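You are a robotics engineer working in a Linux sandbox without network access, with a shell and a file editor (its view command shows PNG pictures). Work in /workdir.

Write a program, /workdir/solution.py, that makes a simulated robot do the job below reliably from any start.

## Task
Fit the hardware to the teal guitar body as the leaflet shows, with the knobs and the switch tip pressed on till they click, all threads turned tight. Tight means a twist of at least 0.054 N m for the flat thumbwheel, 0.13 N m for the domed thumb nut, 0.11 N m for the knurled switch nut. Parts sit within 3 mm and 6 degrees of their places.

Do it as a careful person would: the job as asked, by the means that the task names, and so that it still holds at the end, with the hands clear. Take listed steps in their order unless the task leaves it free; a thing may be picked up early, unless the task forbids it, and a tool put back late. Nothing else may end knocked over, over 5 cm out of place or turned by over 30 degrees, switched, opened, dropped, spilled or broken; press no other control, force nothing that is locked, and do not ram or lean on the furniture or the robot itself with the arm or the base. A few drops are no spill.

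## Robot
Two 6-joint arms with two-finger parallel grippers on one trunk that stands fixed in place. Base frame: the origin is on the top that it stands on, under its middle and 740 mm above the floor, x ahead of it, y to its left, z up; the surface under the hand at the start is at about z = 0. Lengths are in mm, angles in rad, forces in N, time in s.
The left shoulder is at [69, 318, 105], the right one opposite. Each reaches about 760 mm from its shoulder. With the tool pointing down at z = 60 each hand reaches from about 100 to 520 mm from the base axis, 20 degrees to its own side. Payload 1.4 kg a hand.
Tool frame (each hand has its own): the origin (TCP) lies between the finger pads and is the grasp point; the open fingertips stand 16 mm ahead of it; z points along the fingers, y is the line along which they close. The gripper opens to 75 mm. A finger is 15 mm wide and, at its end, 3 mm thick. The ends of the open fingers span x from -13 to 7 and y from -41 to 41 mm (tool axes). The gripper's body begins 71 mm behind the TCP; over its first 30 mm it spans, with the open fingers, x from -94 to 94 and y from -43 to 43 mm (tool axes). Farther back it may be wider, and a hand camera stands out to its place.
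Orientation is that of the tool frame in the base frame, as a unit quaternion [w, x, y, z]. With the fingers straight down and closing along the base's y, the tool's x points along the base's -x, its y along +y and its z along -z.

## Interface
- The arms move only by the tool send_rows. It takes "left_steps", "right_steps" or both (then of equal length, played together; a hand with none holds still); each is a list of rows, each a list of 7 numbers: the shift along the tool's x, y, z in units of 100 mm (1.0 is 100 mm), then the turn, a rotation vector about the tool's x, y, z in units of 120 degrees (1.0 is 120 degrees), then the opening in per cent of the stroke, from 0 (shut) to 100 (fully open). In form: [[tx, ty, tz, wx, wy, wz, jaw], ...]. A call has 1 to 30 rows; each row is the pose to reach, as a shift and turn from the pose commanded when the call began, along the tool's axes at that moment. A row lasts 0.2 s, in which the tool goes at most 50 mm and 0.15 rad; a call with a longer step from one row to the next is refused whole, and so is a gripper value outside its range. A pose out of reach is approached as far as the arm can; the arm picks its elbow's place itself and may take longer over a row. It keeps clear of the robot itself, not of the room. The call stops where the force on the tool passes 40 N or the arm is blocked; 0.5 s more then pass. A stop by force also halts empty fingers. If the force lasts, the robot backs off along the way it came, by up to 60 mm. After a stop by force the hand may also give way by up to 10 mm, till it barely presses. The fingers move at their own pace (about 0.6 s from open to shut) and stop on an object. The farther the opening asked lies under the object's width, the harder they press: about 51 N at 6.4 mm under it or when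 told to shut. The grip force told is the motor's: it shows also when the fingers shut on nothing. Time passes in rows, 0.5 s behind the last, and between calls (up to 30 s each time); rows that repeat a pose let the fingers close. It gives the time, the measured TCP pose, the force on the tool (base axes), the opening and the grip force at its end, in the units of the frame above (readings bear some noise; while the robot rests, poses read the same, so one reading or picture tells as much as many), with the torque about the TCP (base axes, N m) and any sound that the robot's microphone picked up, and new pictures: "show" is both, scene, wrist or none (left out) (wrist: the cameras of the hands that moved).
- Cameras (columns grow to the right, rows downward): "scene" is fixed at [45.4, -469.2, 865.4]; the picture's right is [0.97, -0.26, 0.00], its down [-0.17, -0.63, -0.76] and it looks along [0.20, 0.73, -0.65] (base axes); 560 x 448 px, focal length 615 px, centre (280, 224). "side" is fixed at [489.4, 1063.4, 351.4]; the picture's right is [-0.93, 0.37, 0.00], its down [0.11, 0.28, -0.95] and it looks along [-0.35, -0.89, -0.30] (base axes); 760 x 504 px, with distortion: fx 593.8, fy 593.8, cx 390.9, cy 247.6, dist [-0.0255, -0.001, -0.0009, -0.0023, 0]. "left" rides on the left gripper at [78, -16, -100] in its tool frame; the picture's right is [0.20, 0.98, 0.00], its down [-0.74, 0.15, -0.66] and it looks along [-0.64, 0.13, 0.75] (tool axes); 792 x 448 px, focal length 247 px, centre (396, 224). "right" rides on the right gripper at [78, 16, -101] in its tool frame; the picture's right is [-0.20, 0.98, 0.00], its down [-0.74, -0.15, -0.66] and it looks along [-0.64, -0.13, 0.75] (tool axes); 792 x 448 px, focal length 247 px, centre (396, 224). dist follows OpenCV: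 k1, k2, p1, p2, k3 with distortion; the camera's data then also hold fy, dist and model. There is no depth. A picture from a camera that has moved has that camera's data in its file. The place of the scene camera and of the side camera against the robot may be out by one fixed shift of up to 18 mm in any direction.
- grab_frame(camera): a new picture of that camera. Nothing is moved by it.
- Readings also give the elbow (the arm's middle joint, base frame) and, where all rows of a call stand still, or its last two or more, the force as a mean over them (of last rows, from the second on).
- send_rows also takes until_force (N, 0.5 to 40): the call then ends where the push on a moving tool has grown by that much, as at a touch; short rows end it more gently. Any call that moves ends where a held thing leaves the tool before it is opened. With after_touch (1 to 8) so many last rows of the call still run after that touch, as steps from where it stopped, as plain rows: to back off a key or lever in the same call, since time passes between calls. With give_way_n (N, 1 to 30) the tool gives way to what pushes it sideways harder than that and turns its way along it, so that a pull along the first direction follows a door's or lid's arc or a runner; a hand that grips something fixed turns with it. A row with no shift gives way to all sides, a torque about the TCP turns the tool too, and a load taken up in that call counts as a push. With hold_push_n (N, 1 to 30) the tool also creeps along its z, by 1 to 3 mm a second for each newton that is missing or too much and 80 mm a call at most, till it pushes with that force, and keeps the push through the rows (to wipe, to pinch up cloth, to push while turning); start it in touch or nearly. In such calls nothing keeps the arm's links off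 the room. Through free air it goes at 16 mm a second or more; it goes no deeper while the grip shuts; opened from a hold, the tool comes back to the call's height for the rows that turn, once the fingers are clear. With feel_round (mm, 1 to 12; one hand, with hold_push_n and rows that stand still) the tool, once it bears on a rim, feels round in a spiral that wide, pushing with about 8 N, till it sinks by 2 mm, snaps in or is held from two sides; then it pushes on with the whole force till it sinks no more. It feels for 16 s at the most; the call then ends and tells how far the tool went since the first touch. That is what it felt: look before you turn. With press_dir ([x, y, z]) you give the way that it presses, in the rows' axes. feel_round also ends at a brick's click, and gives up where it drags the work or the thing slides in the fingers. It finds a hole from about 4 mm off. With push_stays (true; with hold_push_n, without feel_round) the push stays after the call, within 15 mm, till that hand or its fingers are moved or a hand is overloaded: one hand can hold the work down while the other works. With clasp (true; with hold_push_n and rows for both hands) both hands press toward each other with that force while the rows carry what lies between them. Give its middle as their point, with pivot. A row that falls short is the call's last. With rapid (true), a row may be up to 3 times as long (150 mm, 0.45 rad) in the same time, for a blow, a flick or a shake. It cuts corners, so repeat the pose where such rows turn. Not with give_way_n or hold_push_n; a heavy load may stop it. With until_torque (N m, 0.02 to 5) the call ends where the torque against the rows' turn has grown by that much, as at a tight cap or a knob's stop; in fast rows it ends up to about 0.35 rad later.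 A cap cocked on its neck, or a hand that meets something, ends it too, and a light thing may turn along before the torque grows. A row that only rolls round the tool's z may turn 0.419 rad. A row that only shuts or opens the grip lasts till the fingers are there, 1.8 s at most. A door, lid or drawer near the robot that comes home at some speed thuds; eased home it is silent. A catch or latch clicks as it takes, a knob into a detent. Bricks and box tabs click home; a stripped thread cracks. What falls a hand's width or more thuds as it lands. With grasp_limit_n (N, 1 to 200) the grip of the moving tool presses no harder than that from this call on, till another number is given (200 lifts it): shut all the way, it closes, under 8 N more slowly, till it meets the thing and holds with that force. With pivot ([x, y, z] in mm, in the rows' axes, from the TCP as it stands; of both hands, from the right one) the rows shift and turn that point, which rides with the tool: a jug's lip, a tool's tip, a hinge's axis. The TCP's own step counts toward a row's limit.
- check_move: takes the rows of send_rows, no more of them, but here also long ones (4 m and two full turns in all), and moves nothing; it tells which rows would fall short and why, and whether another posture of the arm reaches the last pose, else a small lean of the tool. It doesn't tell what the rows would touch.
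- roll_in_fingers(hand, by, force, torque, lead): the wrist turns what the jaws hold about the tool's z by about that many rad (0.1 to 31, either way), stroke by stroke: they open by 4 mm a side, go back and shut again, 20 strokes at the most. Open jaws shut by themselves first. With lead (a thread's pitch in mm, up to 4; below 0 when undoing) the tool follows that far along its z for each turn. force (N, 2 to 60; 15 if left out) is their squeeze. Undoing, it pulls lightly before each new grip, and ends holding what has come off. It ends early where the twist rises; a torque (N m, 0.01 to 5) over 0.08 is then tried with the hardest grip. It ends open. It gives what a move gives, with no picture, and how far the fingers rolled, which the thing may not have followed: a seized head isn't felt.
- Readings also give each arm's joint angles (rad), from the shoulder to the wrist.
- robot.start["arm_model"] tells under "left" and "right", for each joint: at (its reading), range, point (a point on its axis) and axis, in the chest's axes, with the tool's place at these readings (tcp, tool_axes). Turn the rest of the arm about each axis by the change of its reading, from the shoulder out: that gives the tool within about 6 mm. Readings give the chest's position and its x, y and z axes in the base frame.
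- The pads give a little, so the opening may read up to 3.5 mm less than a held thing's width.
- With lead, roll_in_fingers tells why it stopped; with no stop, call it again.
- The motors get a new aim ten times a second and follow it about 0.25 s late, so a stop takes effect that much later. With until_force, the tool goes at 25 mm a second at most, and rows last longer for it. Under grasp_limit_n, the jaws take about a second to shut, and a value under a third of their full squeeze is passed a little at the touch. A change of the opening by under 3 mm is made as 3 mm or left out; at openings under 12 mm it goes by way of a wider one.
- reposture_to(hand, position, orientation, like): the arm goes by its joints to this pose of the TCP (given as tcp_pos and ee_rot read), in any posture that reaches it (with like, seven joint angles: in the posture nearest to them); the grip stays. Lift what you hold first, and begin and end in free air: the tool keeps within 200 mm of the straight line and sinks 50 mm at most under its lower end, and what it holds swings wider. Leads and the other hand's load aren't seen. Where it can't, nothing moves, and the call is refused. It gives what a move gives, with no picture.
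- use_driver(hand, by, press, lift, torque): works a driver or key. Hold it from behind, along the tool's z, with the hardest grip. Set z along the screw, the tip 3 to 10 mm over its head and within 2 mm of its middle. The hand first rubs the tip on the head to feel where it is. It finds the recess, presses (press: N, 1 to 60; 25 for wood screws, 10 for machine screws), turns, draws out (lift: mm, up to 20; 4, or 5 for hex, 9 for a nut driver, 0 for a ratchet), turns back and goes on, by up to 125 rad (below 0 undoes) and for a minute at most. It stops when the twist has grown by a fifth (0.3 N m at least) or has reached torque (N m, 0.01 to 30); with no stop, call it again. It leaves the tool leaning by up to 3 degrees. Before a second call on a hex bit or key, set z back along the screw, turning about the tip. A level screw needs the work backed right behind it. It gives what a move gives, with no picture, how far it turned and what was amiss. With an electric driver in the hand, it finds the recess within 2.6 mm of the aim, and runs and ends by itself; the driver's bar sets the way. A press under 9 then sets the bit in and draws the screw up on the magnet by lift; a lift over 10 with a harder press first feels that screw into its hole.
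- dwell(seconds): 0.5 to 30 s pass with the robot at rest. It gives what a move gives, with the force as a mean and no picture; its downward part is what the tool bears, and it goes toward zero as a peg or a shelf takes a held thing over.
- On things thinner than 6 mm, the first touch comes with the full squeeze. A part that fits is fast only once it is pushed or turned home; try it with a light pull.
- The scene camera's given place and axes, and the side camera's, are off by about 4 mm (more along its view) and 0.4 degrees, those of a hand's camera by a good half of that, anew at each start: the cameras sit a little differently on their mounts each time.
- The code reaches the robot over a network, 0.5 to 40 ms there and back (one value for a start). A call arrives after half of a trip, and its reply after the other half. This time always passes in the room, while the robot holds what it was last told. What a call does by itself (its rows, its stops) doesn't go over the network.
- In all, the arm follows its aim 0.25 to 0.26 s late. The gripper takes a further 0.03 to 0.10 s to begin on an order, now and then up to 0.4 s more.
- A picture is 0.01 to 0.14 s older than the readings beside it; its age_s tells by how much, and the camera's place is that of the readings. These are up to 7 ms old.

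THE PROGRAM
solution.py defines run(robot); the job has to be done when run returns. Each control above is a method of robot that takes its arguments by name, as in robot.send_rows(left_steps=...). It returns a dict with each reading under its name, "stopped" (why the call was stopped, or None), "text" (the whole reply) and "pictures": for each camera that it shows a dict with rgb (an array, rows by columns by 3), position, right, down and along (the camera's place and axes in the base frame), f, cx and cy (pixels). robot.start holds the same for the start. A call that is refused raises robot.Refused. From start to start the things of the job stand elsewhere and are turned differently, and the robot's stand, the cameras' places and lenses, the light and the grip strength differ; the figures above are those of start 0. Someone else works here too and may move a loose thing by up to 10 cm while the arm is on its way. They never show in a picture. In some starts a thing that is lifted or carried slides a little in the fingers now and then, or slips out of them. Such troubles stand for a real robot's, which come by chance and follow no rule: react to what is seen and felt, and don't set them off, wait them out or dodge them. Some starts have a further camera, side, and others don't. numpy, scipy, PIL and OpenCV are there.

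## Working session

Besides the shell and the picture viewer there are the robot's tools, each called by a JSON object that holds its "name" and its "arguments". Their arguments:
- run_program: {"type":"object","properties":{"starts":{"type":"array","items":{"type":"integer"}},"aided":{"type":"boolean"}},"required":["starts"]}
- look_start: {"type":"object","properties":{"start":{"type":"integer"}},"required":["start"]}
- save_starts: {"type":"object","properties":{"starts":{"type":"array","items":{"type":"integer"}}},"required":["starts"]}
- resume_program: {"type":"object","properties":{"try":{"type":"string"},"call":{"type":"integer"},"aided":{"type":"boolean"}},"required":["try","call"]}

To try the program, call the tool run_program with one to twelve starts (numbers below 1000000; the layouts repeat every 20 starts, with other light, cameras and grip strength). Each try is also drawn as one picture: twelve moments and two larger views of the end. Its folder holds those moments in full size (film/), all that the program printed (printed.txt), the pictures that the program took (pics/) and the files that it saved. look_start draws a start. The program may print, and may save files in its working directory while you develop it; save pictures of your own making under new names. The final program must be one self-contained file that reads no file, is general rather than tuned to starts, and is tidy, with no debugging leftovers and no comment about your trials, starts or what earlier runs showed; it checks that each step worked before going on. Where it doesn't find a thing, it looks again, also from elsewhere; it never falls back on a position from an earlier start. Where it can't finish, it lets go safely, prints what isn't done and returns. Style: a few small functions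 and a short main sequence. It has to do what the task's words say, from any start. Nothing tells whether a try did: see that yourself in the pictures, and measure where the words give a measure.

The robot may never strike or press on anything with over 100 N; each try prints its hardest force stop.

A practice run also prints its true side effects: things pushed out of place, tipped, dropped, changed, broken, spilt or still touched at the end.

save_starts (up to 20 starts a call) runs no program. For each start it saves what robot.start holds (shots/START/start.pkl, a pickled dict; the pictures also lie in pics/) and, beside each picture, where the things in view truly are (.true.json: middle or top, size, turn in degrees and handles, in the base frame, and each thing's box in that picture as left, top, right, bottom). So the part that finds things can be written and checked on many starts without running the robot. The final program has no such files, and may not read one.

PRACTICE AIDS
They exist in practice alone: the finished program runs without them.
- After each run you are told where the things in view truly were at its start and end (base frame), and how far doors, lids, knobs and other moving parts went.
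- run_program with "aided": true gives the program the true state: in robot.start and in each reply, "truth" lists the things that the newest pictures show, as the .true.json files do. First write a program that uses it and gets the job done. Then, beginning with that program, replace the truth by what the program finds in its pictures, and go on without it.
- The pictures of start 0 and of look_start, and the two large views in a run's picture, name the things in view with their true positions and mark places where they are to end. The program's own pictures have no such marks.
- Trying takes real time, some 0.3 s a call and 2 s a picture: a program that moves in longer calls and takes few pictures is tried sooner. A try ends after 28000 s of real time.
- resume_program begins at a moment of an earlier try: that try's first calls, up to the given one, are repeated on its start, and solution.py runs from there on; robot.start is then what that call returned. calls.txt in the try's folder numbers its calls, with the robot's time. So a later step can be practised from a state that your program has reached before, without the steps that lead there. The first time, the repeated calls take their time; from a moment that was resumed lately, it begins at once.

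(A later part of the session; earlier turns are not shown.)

View /workdir/view/m_scene_0.jpg

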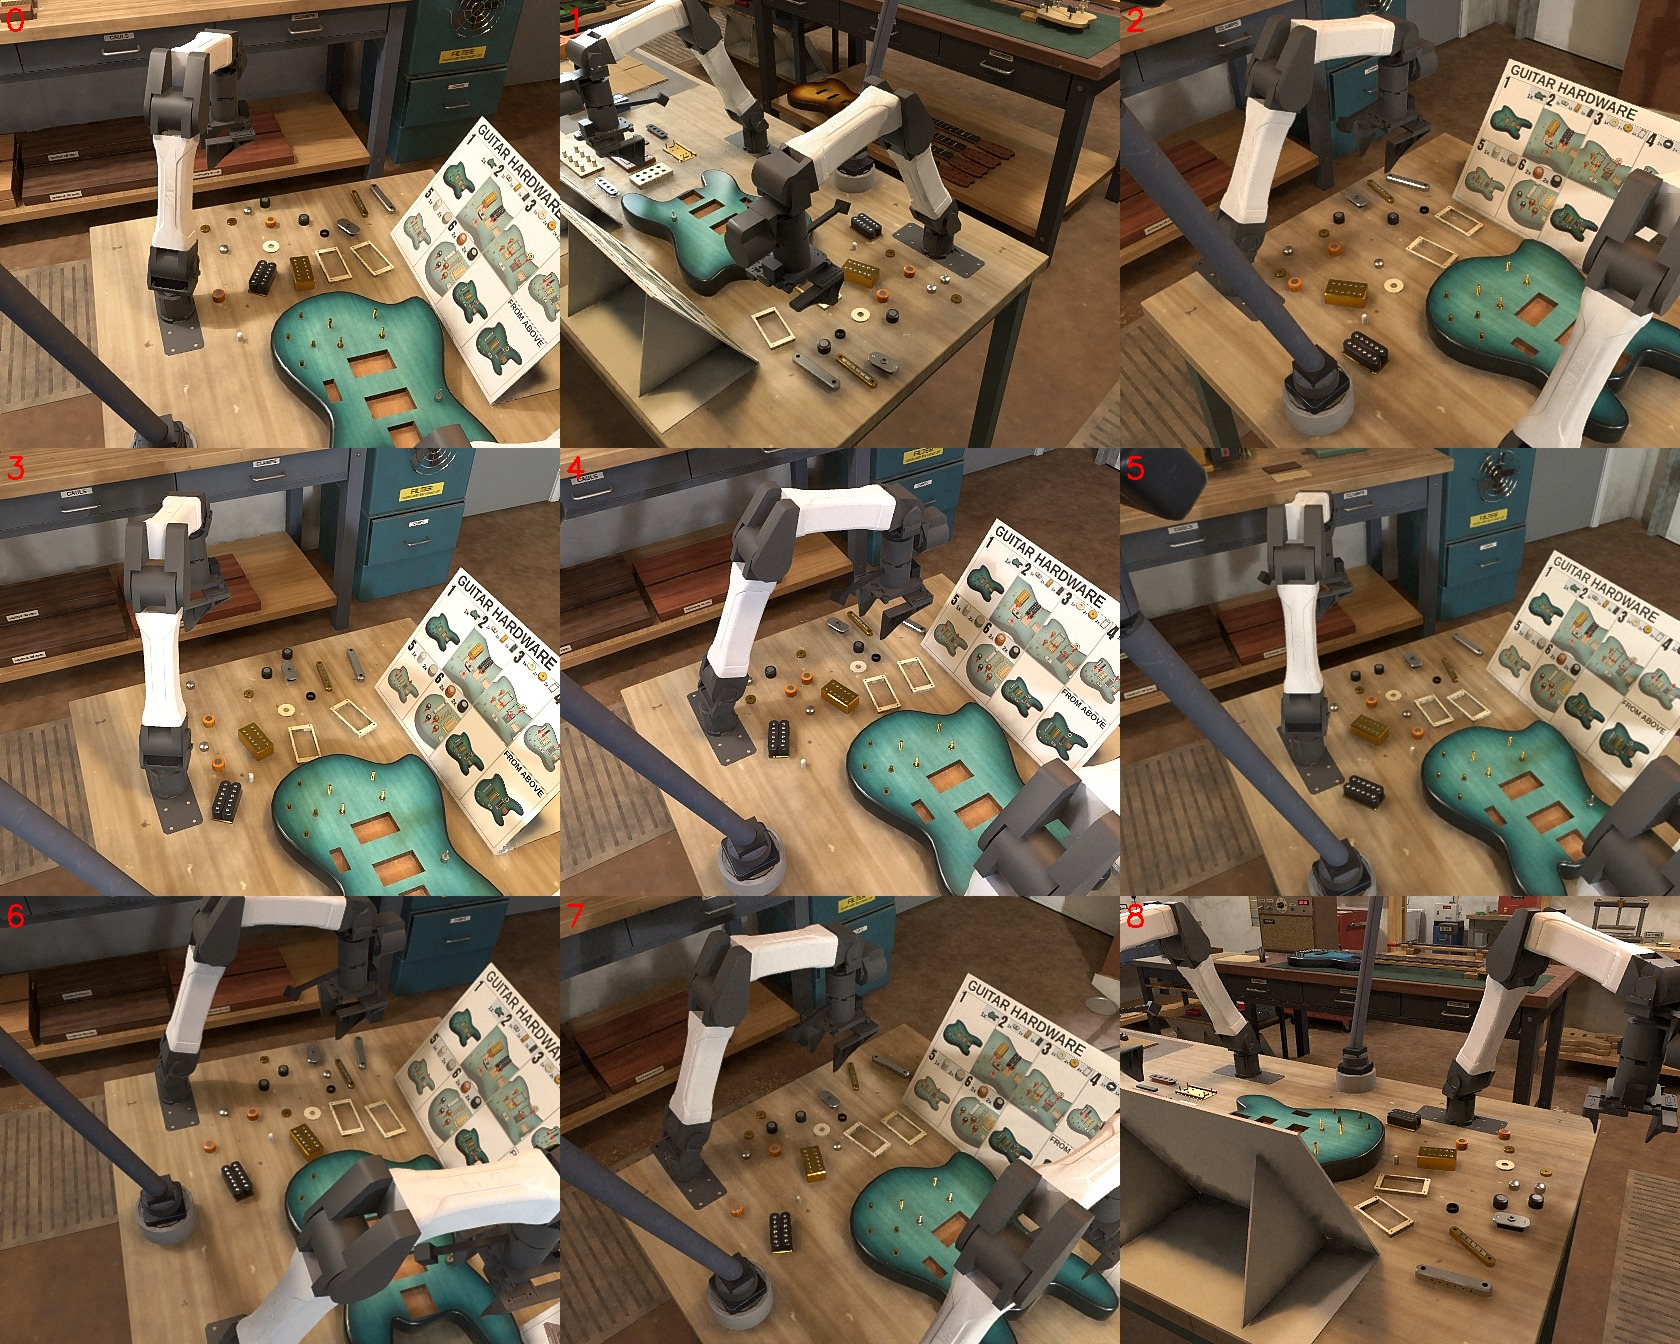

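View /workdir/view/m_scene_1.jpg

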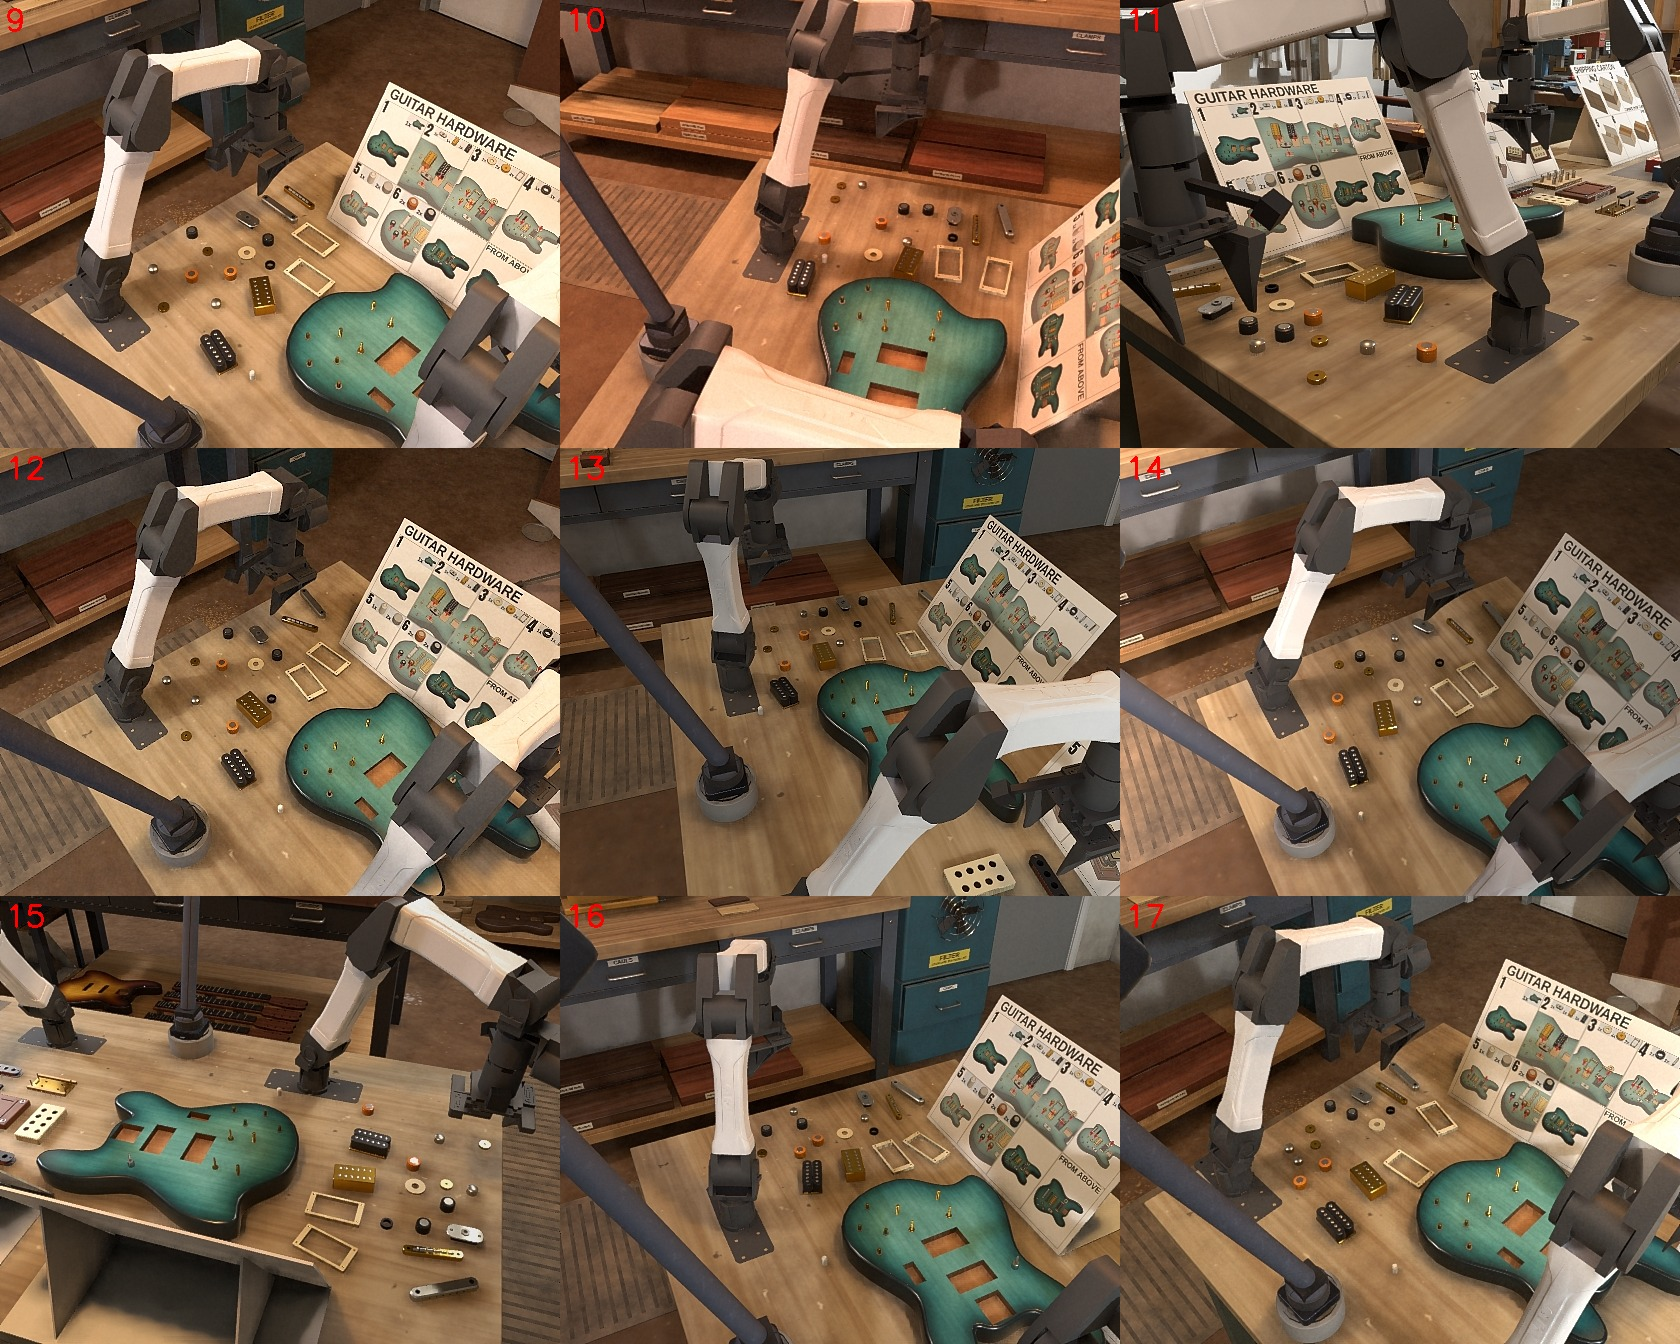

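```bash
cd /workdir && cat > dev/tr.py <<'E'
import json,collections,numpy as np
D=collections.defaultdict(list)
for s in range(20):
    seen={}
    for c in ['scene','side','left','right']:
        for t in json.load(open(f'shots/{s}/pics/000_{c}.true.json'))['things']:
            seen[(t['name'],tuple(t['centre']))]=t
    for t in seen.values(): D[t['name']].append(t['centre']+[t['yaw']]+t['size'])
    print(s,len(seen),end='; ')
print()
for k,v in D.items():
    v=np.array(v); print(k,len(v),'min',v.min(0),'max',v.max(0))
E
python3 dev/tr.py
```

```text
0 16; 1 16; 2 16; 3 16; 4 16; 5 16; 6 16; 7 16; 8 16; 9 16; 10 16; 11 16; 12 16; 13 16; 14 16; 15 16; 16 16; 17 16; 18 16; 19 16; 
open black pickup 20 min [107.  16.  13. -34.  38.  70.  26.] max [230. 445.  13.  34.  38.  70.  26.]
cream pickup ring 40 min [309.  99.   4. -22.  48.  90.   8.] max [474. 418.   4.  16.  48.  90.   8.]
covered gold pickup 20 min [171.  89.  13. -31.  38.  70.  26.] max [312. 434.  13.  35.  38.  70.  26.]
saddle bridge 20 min [413. 253.   7. -30.  14.  90.  13.] max [520. 577.   7.  27.  14.  90.  13.]
tailpiece 20 min [463. 258.   7. -32.  18. 102.  14.] max [598. 598.   7.  28.  18. 102.  14.]
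jack plate 20 min [ 367.  272.    9. -106.   55.   28.   18.] max [441. 621.   9. -64.  55.  28.  18.]
cream switch washer 20 min [ 207.   95.    2. -106.   34.   34.    4.] max [364. 536.   2. -67.  34.  34.   4.]
flat thumbwheel 40 min [  82.  171.    3. -124.   21.   21.    6.] max [280. 646.   3. -52.  21.  21.   6.]
domed thumb nut 40 min [ 129.  143.    7. -122.   18.   18.   13.] max [397. 629.   7. -57.  18.  18.  13.]
black knob 40 min [ 187.  222.    8. -126.   24.   24.   16.] max [423. 591.   8. -53.  24.  24.  16.]
orange knob 40 min [  84.  129.    8. -126.   24.   24.   16.] max [288. 528.   8. -57.  24.  24.  16.]
```

```bash
cd /workdir && cat > dev/base0.py <<'E'
import numpy as np, cv2, pickle, time, os
from scipy.spatial.transform import Rotation as Rot

def quat_R(q): return Rot.from_quat([q[1],q[2],q[3],q[0]]).as_matrix()
DOWN=np.diag([-1.,1,-1])
def Rz(a): return Rot.from_euler('z',a,degrees=True).as_matrix()
def Ry(a): return Rot.from_euler('y',a,degrees=True).as_matrix()
def Rx(a): return Rot.from_euler('x',a,degrees=True).as_matrix()
LOG=[]
class Arm:
    def __init__(s,robot,hand):
        s.robot=robot; s.hand=hand; s.r=robot.start; s.jaw=100
    @property
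    def p(s): return np.array(s.r[s.hand+'_tcp_pos'],float)
    @property
    def R(s): return quat_R(s.r[s.hand+'_ee_rot'])
    @property
    def F(s): return np.array(s.r[s.hand+'_contact_force'],float)
    def send(s,rows,**k):
        s.r=s.robot.send_rows(**{s.hand+'_steps':[[float(x) for x in r] for r in rows]},**k)
        return s.r
    def go(s,p,R,jaw=None,step=40,**k):
        if jaw is not None: s.jaw=jaw
        d=s.R.T@(np.array(p,float)-s.p); w=Rot.from_matrix(s.R.T@R).as_rotvec()
        n=int(max(1,np.ceil(np.linalg.norm(d)/step),np.ceil(np.linalg.norm(w)/0.13)))
        rows=[[*(d*i/n/100),*(w*i/n/np.radians(120)),s.jaw] for i in range(1,n+1)]
        return s.send(rows,**k)
    def snap(s,tag,cam=None):
        r=s.robot.grab_frame(camera=cam or s.hand)
        LOG.append((tag,r)); return r
def dump(): pickle.dump(LOG,open('log.pkl','wb'))
E
cat dev/base0.py > solution.py; cat >> solution.py <<'E'
def run(robot):
    print(os.getcwd(), os.path.exists('/workdir/dev/base0.py'), os.cpu_count())
    print([a for a in dir(robot) if not a.startswith('_')])
    print(robot.start.get('truth'))
    L=Arm(robot,'left')
    def v(tag,p,R):
        t=time.time()
        r=L.go(p,R); print(tag,p,L.p,Rot.from_matrix(L.R@R.T).as_rotvec(degrees=True).round(2),r['stopped'],L.F, round(time.time()-t,2))
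        t=time.time(); r=L.snap(tag); print(time.time()-t, list(r.keys()) if tag=='a' else '')
    v('a',[300,450,200],DOWN)
    print(L.r['text'])
    v('b',[350,300,220],DOWN)
    v('c',[350,150,220],DOWN)
    v('d',[380,250,260],Ry(-35)@DOWN)
    v('e',[440,250,260],Ry(-35)@DOWN)
    v('f',[440,130,260],Ry(-35)@DOWN)
    v('g',[440,10,260],Ry(-35)@DOWN)
    v('h',[330,100,160],Ry(-20)@DOWN)
    v('i',[400,0,160],Ry(-20)@DOWN)
    print(robot.grab_frame(camera='scene').get('truth'))
    dump()
E
```

```text
(no output)
```

{"name": "run_program", "arguments": {"starts": [0], "aided": true}}

```text
start 0: the program ran to its end; ended at 12 s after 19 calls; force stops 0; side effects: none; picture: runs/003_start0/film.png
truly, at the start (base frame, mm): open black pickup middle [230.0, 325.0, 13.0], turned -34.0 degrees; cream pickup ring middle [375.0, 330.0, 4.0], turned 0.0 degrees; covered gold pickup middle [306.0, 317.0, 13.0], turned -7.0 degrees; cream pickup ring middle [455.0, 327.0, 4.0], turned 12.0 degrees; saddle bridge middle [495.0, 496.0, 7.0], turned -2.0 degrees; tailpiece middle [549.0, 496.0, 7.0], turned 5.0 degrees; jack plate middle [441.0, 422.0, 9.0], turned -64.0 degrees; cream switch washer middle [271.0, 415.0, 2.0], turned -67.0 degrees; flat thumbwheel middle [151.0, 505.0, 3.0], turned -61.0 degrees; domed thumb nut middle [251.0, 536.0, 7.0], turned -86.0 degrees; flat thumbwheel middle [210.0, 513.0, 3.0], turned -62.0 degrees; domed thumb nut middle [176.0, 430.0, 7.0], turned -87.0 degrees; black knob middle [294.0, 551.0, 8.0], turned -86.0 degrees; black knob middle [359.0, 473.0, 8.0], turned -71.0 degrees; orange knob middle [288.0, 484.0, 8.0], turned -87.0 degrees; orange knob middle [140.0, 306.0, 8.0], turned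 -126.0 degrees
truly, at the end (base frame, mm): open black pickup middle [230.0, 325.0, 13.0], turned -34.0 degrees; cream pickup ring middle [375.0, 330.0, 4.0], turned 0.0 degrees; covered gold pickup middle [306.0, 317.0, 13.0], turned -7.0 degrees; cream pickup ring middle [455.0, 327.0, 4.0], turned 12.0 degrees; saddle bridge middle [495.0, 496.0, 7.0], turned -2.0 degrees; tailpiece middle [549.0, 496.0, 7.0], turned 5.0 degrees; jack plate middle [441.0, 422.0, 9.0], turned -64.0 degrees; cream switch washer middle [271.0, 415.0, 2.0], turned -67.0 degrees; flat thumbwheel middle [151.0, 505.0, 3.0], turned -61.0 degrees; domed thumb nut middle [251.0, 536.0, 7.0], turned -86.0 degrees; flat thumbwheel middle [210.0, 513.0, 3.0], turned -62.0 degrees; domed thumb nut middle [176.0, 430.0, 7.0], turned -87.0 degrees; black knob middle [294.0, 551.0, 8.0], turned -86.0 degrees; black knob middle [359.0, 473.0, 8.0], turned -71.0 degrees; orange knob middle [288.0, 484.0, 8.0], turned -87.0 degrees; orange knob middle [140.0, 306.0, 8.0], turned -126.0 degrees
5  60.2 259.5] [-0.36 -0.17  0.01] None [-1.4  2.2 -1.7] 0.78
0.853485107421875 
h [330, 100, 160] [331.6  99.1 161.5] [ 0.68 -0.15  0.12] None [ 4.3 -3.2  1.9] 0.93
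0.8824648857116699 
i [400, 0, 160] [400.4   0.5 160.7] [-0.47  0.55  0.03] None [-5.6  5.9 -4.2] 0.83
0.9946839809417725 
[{'name': 'open black pickup', 'centre': [230.0, 325.0, 13.0], 'size': [38.0, 70.0, 26.0], 'yaw': -34.0, 'tilt': 0, 'foot_top_z': [0.0, 26.0]}, {'name': 'cream pickup ring', 'centre': [375.0, 330.0, 4.0], 'size': [48.0, 90.0, 8.0], 'yaw': 0.0, 'tilt': 0, 'foot_top_z': [0.0, 8.0]}, {'name': 'covered gold pickup', 'centre': [306.0, 317.0, 13.0], 'size': [38.0, 70.0, 26.0], 'yaw': -7.0, 'tilt': 0, 'foot_top_z': [0.0, 26.0]}, {'name': 'cream pickup ring', 'centre': [455.0, 327.0, 4.0], 'size': [48.0, 90.0, 8.0], 'yaw': 12.0, 'tilt': 0, 'foot_top_z': [0.0, 8.0]}, {'name': 'saddle bridge', 'centre': [495.0, 496.0, 7.0], 'size': [14.0, 90.0, 13.0], 'yaw': -2.0, 'tilt': 0, 'foot_top_z': [0.0, 13.0]}, {'name': 'tailpiece', 'centre': [549.0, 496.0, 7.0], 'size': [18.0, 102.0, 14.0], 'yaw': 5.0, 'tilt': 0, 'foot_top_z': [0.0, 14.0]}, {'name': 'jack plate', 'centre': [441.0, 422.0, 9.0], 'size': [55.0, 28.0, 18.0], 'yaw': -64.0, 'tilt': 0, 'foot_top_z': [0.0, 18.0]}, {'name': 'cream switch washer', 'centre': [271.0, 415.0, 2.0], 'size': [34.0, 34.0, 4.0], 'yaw': -67.0, 'tilt': 0, 'foot_top_z': [0.0, 4.0]}, {'name': 'flat thumbwheel', 'centre': [151.0, 505.0, 3.0], 'size': [21.0, 21.0, 6.0], 'yaw': -61.0, 'tilt': 0, 'foot_top_z': [0.0, 6.0]}, {'name': 'domed thumb nut', 'centre': [251.0, 536.0, 7.0], 'size': [18.0, 18.0, 13.0], 'yaw': -86.0, 'tilt': 0, 'foot_top_z': [0.0, 13.0]}, {'name': 'flat thumbwheel', 'centre': [210.0, 513.0, 3.0], 'size': [21.0, 21.0, 6.0], 'yaw': -62.0, 'tilt': 0, 'foot_top_z': [0.0, 6.0]}, {'name': 'domed thumb nut', 'centre': [176.0, 430.0, 7.0], 'size': [18.0, 18.0, 13.0], 'yaw': -87.0, 'tilt': 0, 'foot_top_z': [0.0, 13.0]}, {'name': 'black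 knob', 'centre': [294.0, 551.0, 8.0], 'size': [24.0, 24.0, 16.0], 'yaw': -86.0, 'tilt': 0, 'foot_top_z': [0.0, 16.0]}, {'name': 'black knob', 'centre': [359.0, 473.0, 8.0], 'size': [24.0, 24.0, 16.0], 'yaw': -71.0, 'tilt': 0, 'foot_top_z': [0.0, 16.0]}, {'name': 'orange knob', 'centre': [288.0, 484.0, 8.0], 'size': [24.0, 24.0, 16.0], 'yaw': -87.0, 'tilt': 0, 'foot_top_z': [0.0, 16.0]}, {'name': 'orange knob', 'centre': [140.0, 306.0, 8.0], 'size': [24.0, 24.0, 16.0], 'yaw': -126.0, 'tilt': 0, 'foot_top_z': [0.0, 16.0]}]
```

```bash
cd /workdir && ls -R runs/003_start0 | head -70; cut -c1-600 runs/003_start0/printed.txt | head -50; cat runs/003_start0/calls.txt | cut -c1-200 | head
```

```text
runs/003_start0:
calls.txt
film
film.png
log.pkl
pics
printed.txt
solution.py

runs/003_start0/film:
00_0s.png
01_0s.png
02_5s.png
03_5s.png
04_5s.png
05_11s.png
06_11s.png
07_12s.png
08_12s.png
09_12s.png
10_12s.png
11_12s.png

runs/003_start0/pics:
000_left.json
000_left.png
000_right.json
000_right.png
000_scene.json
000_scene.png
000_side.json
000_side.png
002_left.json
002_left.png
004_left.json
004_left.png
006_left.json
006_left.png
009_left.json
009_left.png
011_left.json
011_left.png
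013_left.json
013_left.png
015_left.json
015_left.png
017_left.json
017_left.png
020_left.json
020_left.png
021_scene.json
021_scene.png
/workdir/runs/003_start0 True 2
['Refused', 'start']
[{'name': 'open black pickup', 'centre': [230.0, 325.0, 13.0], 'size': [38.0, 70.0, 26.0], 'yaw': -34.0, 'tilt': 0, 'foot_top_z': [0.0, 26.0]}, {'name': 'cream pickup ring', 'centre': [375.0, 330.0, 4.0], 'size': [48.0, 90.0, 8.0], 'yaw': 0.0, 'tilt': 0, 'foot_top_z': [0.0, 8.0]}, {'name': 'covered gold pickup', 'centre': [306.0, 317.0, 13.0], 'size': [38.0, 70.0, 26.0], 'yaw': -7.0, 'tilt': 0, 'foot_top_z': [0.0, 26.0]}, {'name': 'cream pickup ring', 'centre': [455.0, 327.0, 4.0], 'size': [48.0, 90.0, 8.0], 'yaw': 12.0, 'tilt': 0, 'foot_top_z': [0.0, 8.0]}, {'name': 'saddle bridge', 'centre':
a [300, 450, 200] [272.2 495.8 173.8] [ 0.11 -0.34  0.  ] None [0.5 0.6 0.2] 1.03
0.8640594482421875 ['stopped', 'text', 'taken', 'truth', 'pictures']
time_s: 1.6
left_tcp_pos: [272.2, 495.8, 173.8]
left_ee_rot: [0.003, 0.0, 1.0, 0.001]
left_contact_force: [0.5, 0.6, 0.2]
left_wrist_torque: [-0.01, -0.03, -0.02]
left_finger_gap: 74.9
left_grasp_force: 0.0
left_joint angles: [-0.653, 0.206, 0.0, 1.401, 1.529, 1.569, -0.653]
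left_elbow: [119.1, 345.1, 363.0]
left hand out of reach, approached as far as the arm can: row 5 (row 5: joint 4 at its end (1 is at the shoulder); short by 20.0 mm and 0.0 rad)
right_tcp_pos: [398.3, -297.3, 120.7]
right_ee_rot: [-0.013, 0.0, 1.0, 0.001]
right_contact_force: [-0.1, 0.7, -0.8]
right_wrist_torque: [0.0, 0.02, -0.01]
right_finger_gap: 74.9
right_grasp_force: 0.0
right_joint angles: [0.007, 0.459, 0.0, 1.281, 1.429, 1.569, 0.007]
right_elbow: [197.0, -298.9, 342.2]
left joints allow a turn about the tool's z of: [1.396, -2.793]
chest position: [0.1, 0.0, 105.0]
chest axes: [[1.0, 0.0, 0.0], [0.0, 1.0, 0.0], [0.0, 0.0, 1.0]]
b [350, 300, 220] [276.7 484.5 176. ] [ 0.46 -0.46 -0.11] None [2.8 2.  1.2] 0.48
0.8124768733978271 
c [350, 150, 220] [283.8 445.6 178.8] [ 0.34 -0.57 -0.11] None [0.4 0.9 1.3] 0.67
1.234006643295288 
d [380, 250, 260] [379.9 250.2 257.3] [ 0.29  0.2  -0.15] None [-1.3  1.9 -2.3] 1.1
1.3244707584381104 
e [440, 250, 260] [440.3 249.8 262.1] [ 0.18 -0.28  0.18] None [ 1.7 -1.9  0.4] 0.7
0.7955036163330078 
f [440, 130, 260] [442.  130.6 259.5] [-0.33 -0.17 -0.1 ] None [-4.   3.4 -4.6] 0.73
0.7410910129547119 
g [440, 10, 260] [439.5  60.2 259.5] [-0.36 -0.17  0.01] None [-1.4  2.2 -1.7] 0.78
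0.853485107421875 
h [330, 100, 160] [331.6  99.1 161.5] [ 0.68 -0.15  0.12] None [ 4.3 -3.2  1.9] 0.93
0.8824648857116699 
i [400, 0, 160] [400.4   0.5 160.7] [-0.47  0.55  0.03] None [-5.6  5.9 -4.2] 0.83
0.9946839809417725 
[{'name': 'open black pickup', 'centre': [230.0, 325.0, 13.0], 'size': [38.0, 70.0, 26.0], 'yaw': -34.0, 'tilt': 0, 'foot_top_z': [0.0, 26.0]}, {'name': 'cream pickup ring', 'centre': [375.0, 330.0, 4.0], 'size': [48.0, 90.0, 8.0], 'yaw': 0.0, 'tilt': 0, 'foot_top_z': [0.0, 8.0]}, {'name': 'covered gold pickup', 'centre': [306.0, 317.0, 13.0], 'size': [38.0, 70.0, 26.0], 'yaw': -7.0, 'tilt': 0, 'foot_top_z': [0.0, 26.0]}, {'name': 'cream pickup ring', 'centre': [455.0, 327.0, 4.0], 'size': [48.0, 90.0, 8.0], 'yaw': 12.0, 'tilt': 0, 'foot_top_z': [0.0, 8.0]}, {'name': 'saddle bridge', 'centre':
1 1.6 s send_rows
2 1.6 s grab_frame
3 2.4 s send_rows
4 2.4 s grab_frame
5 3.4 s send_rows
6 3.4 s grab_frame
7 5.2 s send_rows
8 5.2 s grab_frame
9 6.2 s send_rows
10 6.2 s grab_frame
```

```bash
cd /workdir && python3 -c "
import cv2,numpy as np
for n in ['011','013','015','017','020']:
    im=cv2.imread(f'runs/003_start0/pics/{n}_left.png')[::-1,::-1]
    cv2.imwrite(f'view/l{n}.jpg',cv2.resize(im,None,fx=2,fy=2,interpolation=cv2.INTER_CUBIC),[1,92])
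"
```

```text
(no output)
```

View /workdir/view/l013.jpg

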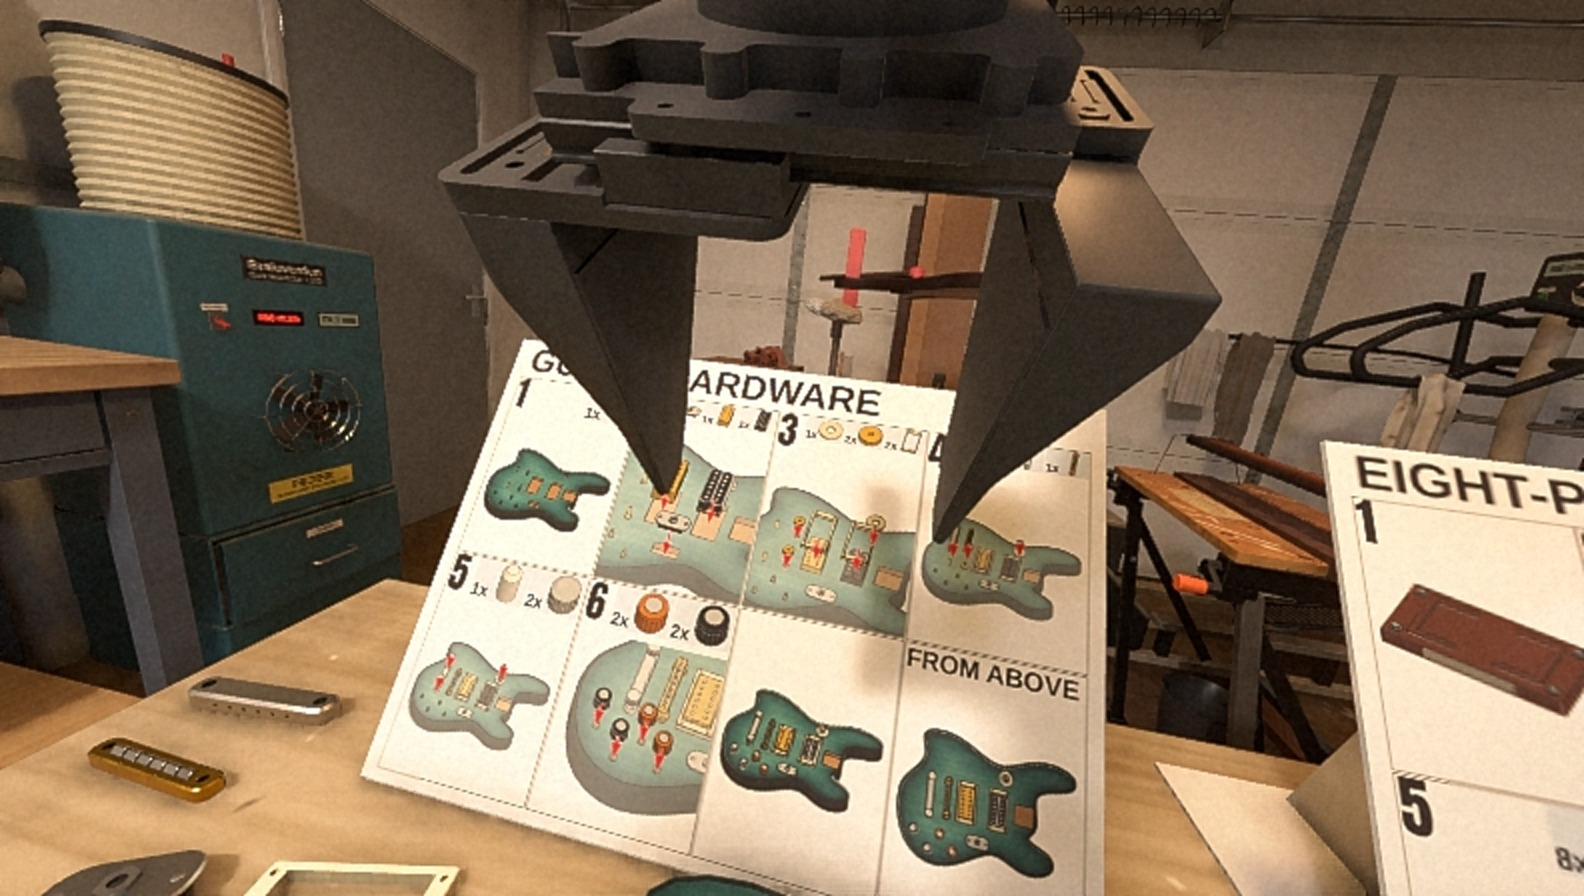

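View /workdir/view/l017.jpg

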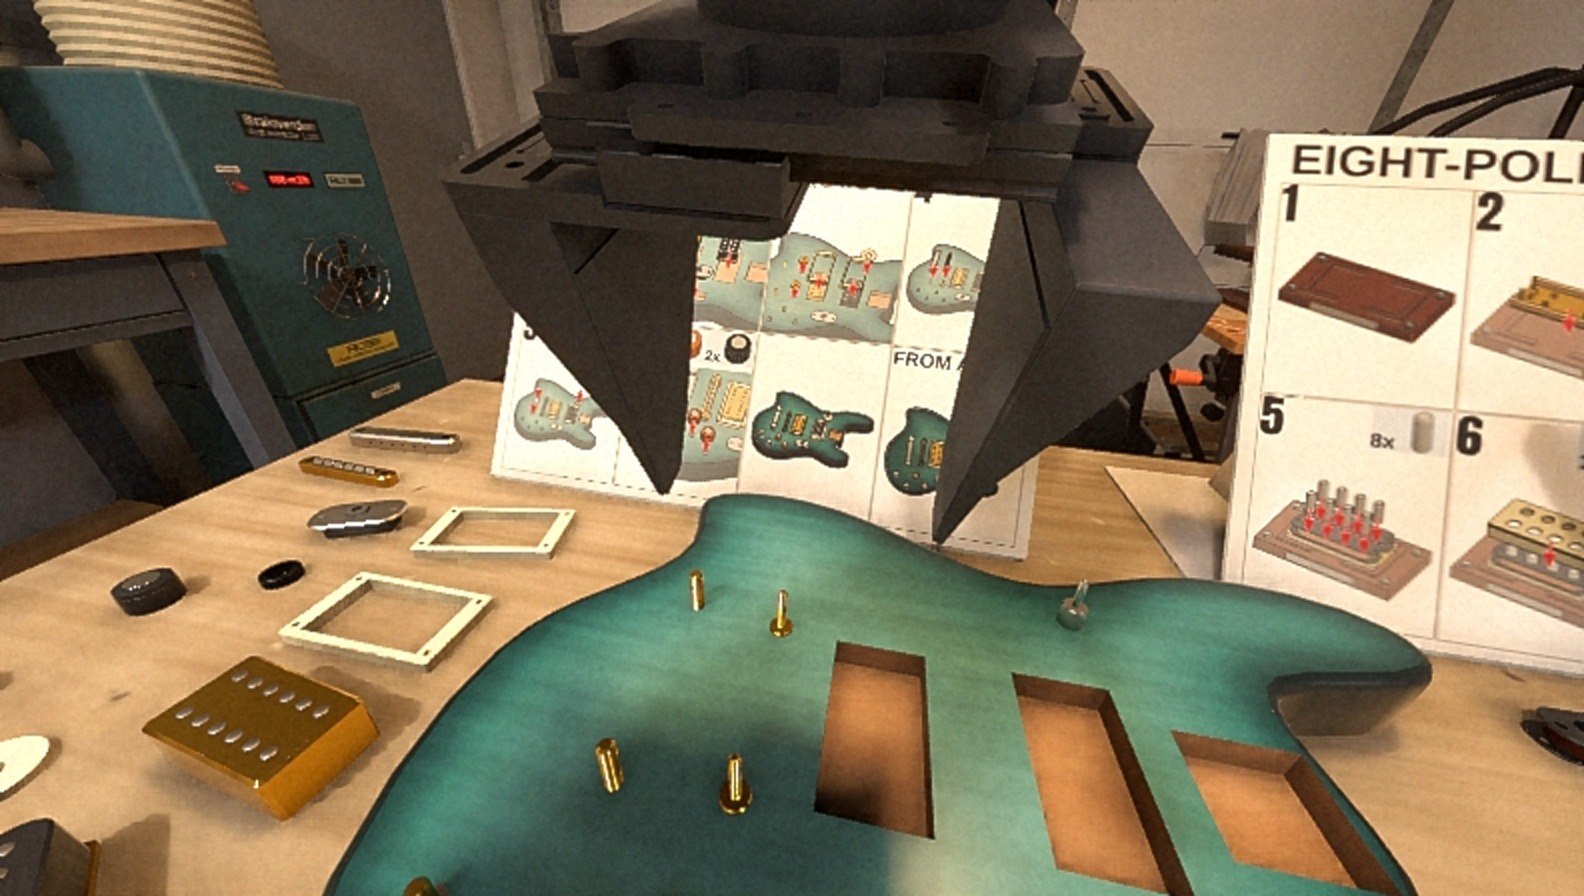

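```bash
cd /workdir && cat > dev/geo.py <<'E'
import json,numpy as np,cv2
def cam(path):
    c=json.load(open(path+'.json')); 
    for k in ['position','right','down','along']: c[k]=np.array(c[k])
    return c
def ray(c,u,v):
    d=c['along']+c['right']*(u-c['cx'])/c['f']+c['down']*(v-c['cy'])/c['f']; return d/np.linalg.norm(d)
def onz(c,u,v,z):
    d=ray(c,u,v); return c['position']+d*(z-c['position'][2])/d[2]
def tri(obs):
    A=np.zeros((3,3));b=np.zeros(3)
    for c,u,v in obs:
        d=ray(c,u,v);M=np.eye(3)-np.outer(d,d);A+=M;b+=M@c['position']
    return np.linalg.solve(A,b)
def proj(c,P):
    q=np.asarray(P)-c['position']; z=q@c['along']
    return np.stack([c['cx']+c['f']*(q@c['right'])/z,c['cy']+c['f']*(q@c['down'])/z],-1)
E
cd dev; python3 -c "
from geo import *
f=lambda u,v:(792-u/2,448-v/2)
a=cam('../runs/003_start0/pics/013_left');b=cam('../runs/003_start0/pics/017_left');s=cam('../runs/003_start0/pics/000_scene')
print(onz(a,*f(362,777),0),onz(b,*f(492,474),0),onz(b,*f(1028,560),0), onz(s,390,232,0), onz(s,492,405,0))
print(tri([(a,*f(527,341)),(s,481,116)]))
"
```

```text
[520.42432456 376.61474727   0.        ] [515.49311062 375.2965337    0.        ] [520.74412541 -44.55009711   0.        ] [524.16711067 411.04994725   0.        ] [518.74029941 -20.33527351   0.        ]
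[670.83805364 387.94558369 262.93055868]
```

```bash
cd /workdir && cat dev/base0.py > solution.py; cat >> solution.py <<'E'
def run(robot):
    L=Arm(robot,'left')
    def v(tag,p,R):
        r=L.go(p,R); r=L.go(p,R); print(tag,np.round(p),L.p,Rot.from_matrix(L.R@R.T).as_rotvec(degrees=True).round(2),r['stopped'],L.F)
        r=L.snap(tag)
    L.go([300,450,160],DOWN); L.go([380,300,200],Ry(-30)@DOWN)
    def panel(s,y,th,d):
        R=Ry(-th)@DOWN
        P=np.array([522+0.5*s,y,0.866*s]); a=np.radians(th+16)
        C=P-d*np.array([np.sin(a),0,-np.cos(a)])
        v(f'{s}_{y}',C-R@np.array([78,-16,-100]),R)
    for y in [330,235,140,50]: panel(215,y,60,150)
    for y in [50,140,235,330]: panel(85,y,48,160)
    dump()
E
```

```text
(no output)
```

{"name": "run_program", "arguments": {"starts": [0]}}

```text
start 0: the program ran to its end; ended at 20 s after 26 calls; force stops 0; side effects: none; picture: runs/004_start0/film.png
truly, at the start (base frame, mm): open black pickup middle [230.0, 325.0, 13.0], turned -34.0 degrees; cream pickup ring middle [375.0, 330.0, 4.0], turned 0.0 degrees; covered gold pickup middle [306.0, 317.0, 13.0], turned -7.0 degrees; cream pickup ring middle [455.0, 327.0, 4.0], turned 12.0 degrees; saddle bridge middle [495.0, 496.0, 7.0], turned -2.0 degrees; tailpiece middle [549.0, 496.0, 7.0], turned 5.0 degrees; jack plate middle [441.0, 422.0, 9.0], turned -64.0 degrees; cream switch washer middle [271.0, 415.0, 2.0], turned -67.0 degrees; flat thumbwheel middle [151.0, 505.0, 3.0], turned -61.0 degrees; domed thumb nut middle [251.0, 536.0, 7.0], turned -86.0 degrees; flat thumbwheel middle [210.0, 513.0, 3.0], turned -62.0 degrees; domed thumb nut middle [176.0, 430.0, 7.0], turned -87.0 degrees; black knob middle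 [294.0, 551.0, 8.0], turned -86.0 degrees; black knob middle [359.0, 473.0, 8.0], turned -71.0 degrees; orange knob middle [288.0, 484.0, 8.0], turned -87.0 degrees; orange knob middle [140.0, 306.0, 8.0], turned -126.0 degrees
truly, at the end (base frame, mm): open black pickup middle [230.0, 325.0, 13.0], turned -34.0 degrees; cream pickup ring middle [375.0, 330.0, 4.0], turned 0.0 degrees; covered gold pickup middle [306.0, 317.0, 13.0], turned -7.0 degrees; cream pickup ring middle [455.0, 327.0, 4.0], turned 12.0 degrees; saddle bridge middle [495.0, 496.0, 7.0], turned -2.0 degrees; tailpiece middle [549.0, 496.0, 7.0], turned 5.0 degrees; jack plate middle [441.0, 422.0, 9.0], turned -64.0 degrees; cream switch washer middle [271.0, 415.0, 2.0], turned -67.0 degrees; flat thumbwheel middle [151.0, 505.0, 3.0], turned -61.0 degrees; domed thumb nut middle [251.0, 536.0, 7.0], turned -86.0 degrees; flat thumbwheel middle [210.0, 513.0, 3.0], turned -62.0 degrees; domed thumb nut middle [176.0, 430.0, 7.0], turned -87.0 degrees; black knob middle [294.0, 551.0, 8.0], turned -86.0 degrees; black knob middle [359.0, 473.0, 8.0], turned -71.0 degrees; orange knob middle [288.0, 484.0, 8.0], turned -87.0 degrees; orange knob middle [140.0, 306.0, 8.0], turned -126.0 degrees
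215_330 [610. 346. 240.] [610.1 345.9 240.1] [ 0.16 -0.   -0.04] None [-2.7 -0.6 -1.2]
215_235 [610. 251. 240.] [610.4 252.4 242.1] [-0.37 -0.26  0.18] None [-0.7  0.3 -0.1]
215_140 [610. 156. 240.] [608.6 155.6 240.5] [0.14 0.16 0.21] None [-1.8  0.1 -2.5]
215_50 [610.  66. 240.] [610.6  67.3 236.4] [0.04 0.41 0.16] None [ 6.4 -3.7  3.6]
85_50 [547.  66. 135.] [546.5  67.3 133.4] [ 0.26 -0.01 -0.01] None [ 1.6 -2.1  0.7]
85_140 [547. 156. 135.] [546.3 154.9 134.6] [-0.06 -0.16 -0.15] None [ 3.3 -1.1  0.9]
85_235 [547. 251. 135.] [547.3 251.8 136. ] [-0.05 -0.01  0.1 ] None [-3.9  1.1 -2.3]
85_330 [547. 346. 135.] [547.1 345.5 133.5] [-0.01 -0.01 -0.26] None [ 4.6 -0.1  1.1]
```

```bash
cd /workdir && python3 -c "
import cv2,numpy as np,glob
fs=sorted(glob.glob('runs/004_start0/pics/*_left.png'))[1:]
ims=[cv2.resize(cv2.imread(f)[::-1,::-1][200:,230:560],None,fx=2.6,fy=2.6,interpolation=cv2.INTER_CUBIC) for f in fs]
cv2.imwrite('view/a.jpg',np.vstack([np.hstack(ims[0:2]),np.hstack(ims[2:4])]),[1,92])
cv2.imwrite('view/b.jpg',np.vstack([np.hstack(ims[7:5:-1]),np.hstack(ims[5:3:-1])]),[1,92])
"
```

```text
(no output)
```

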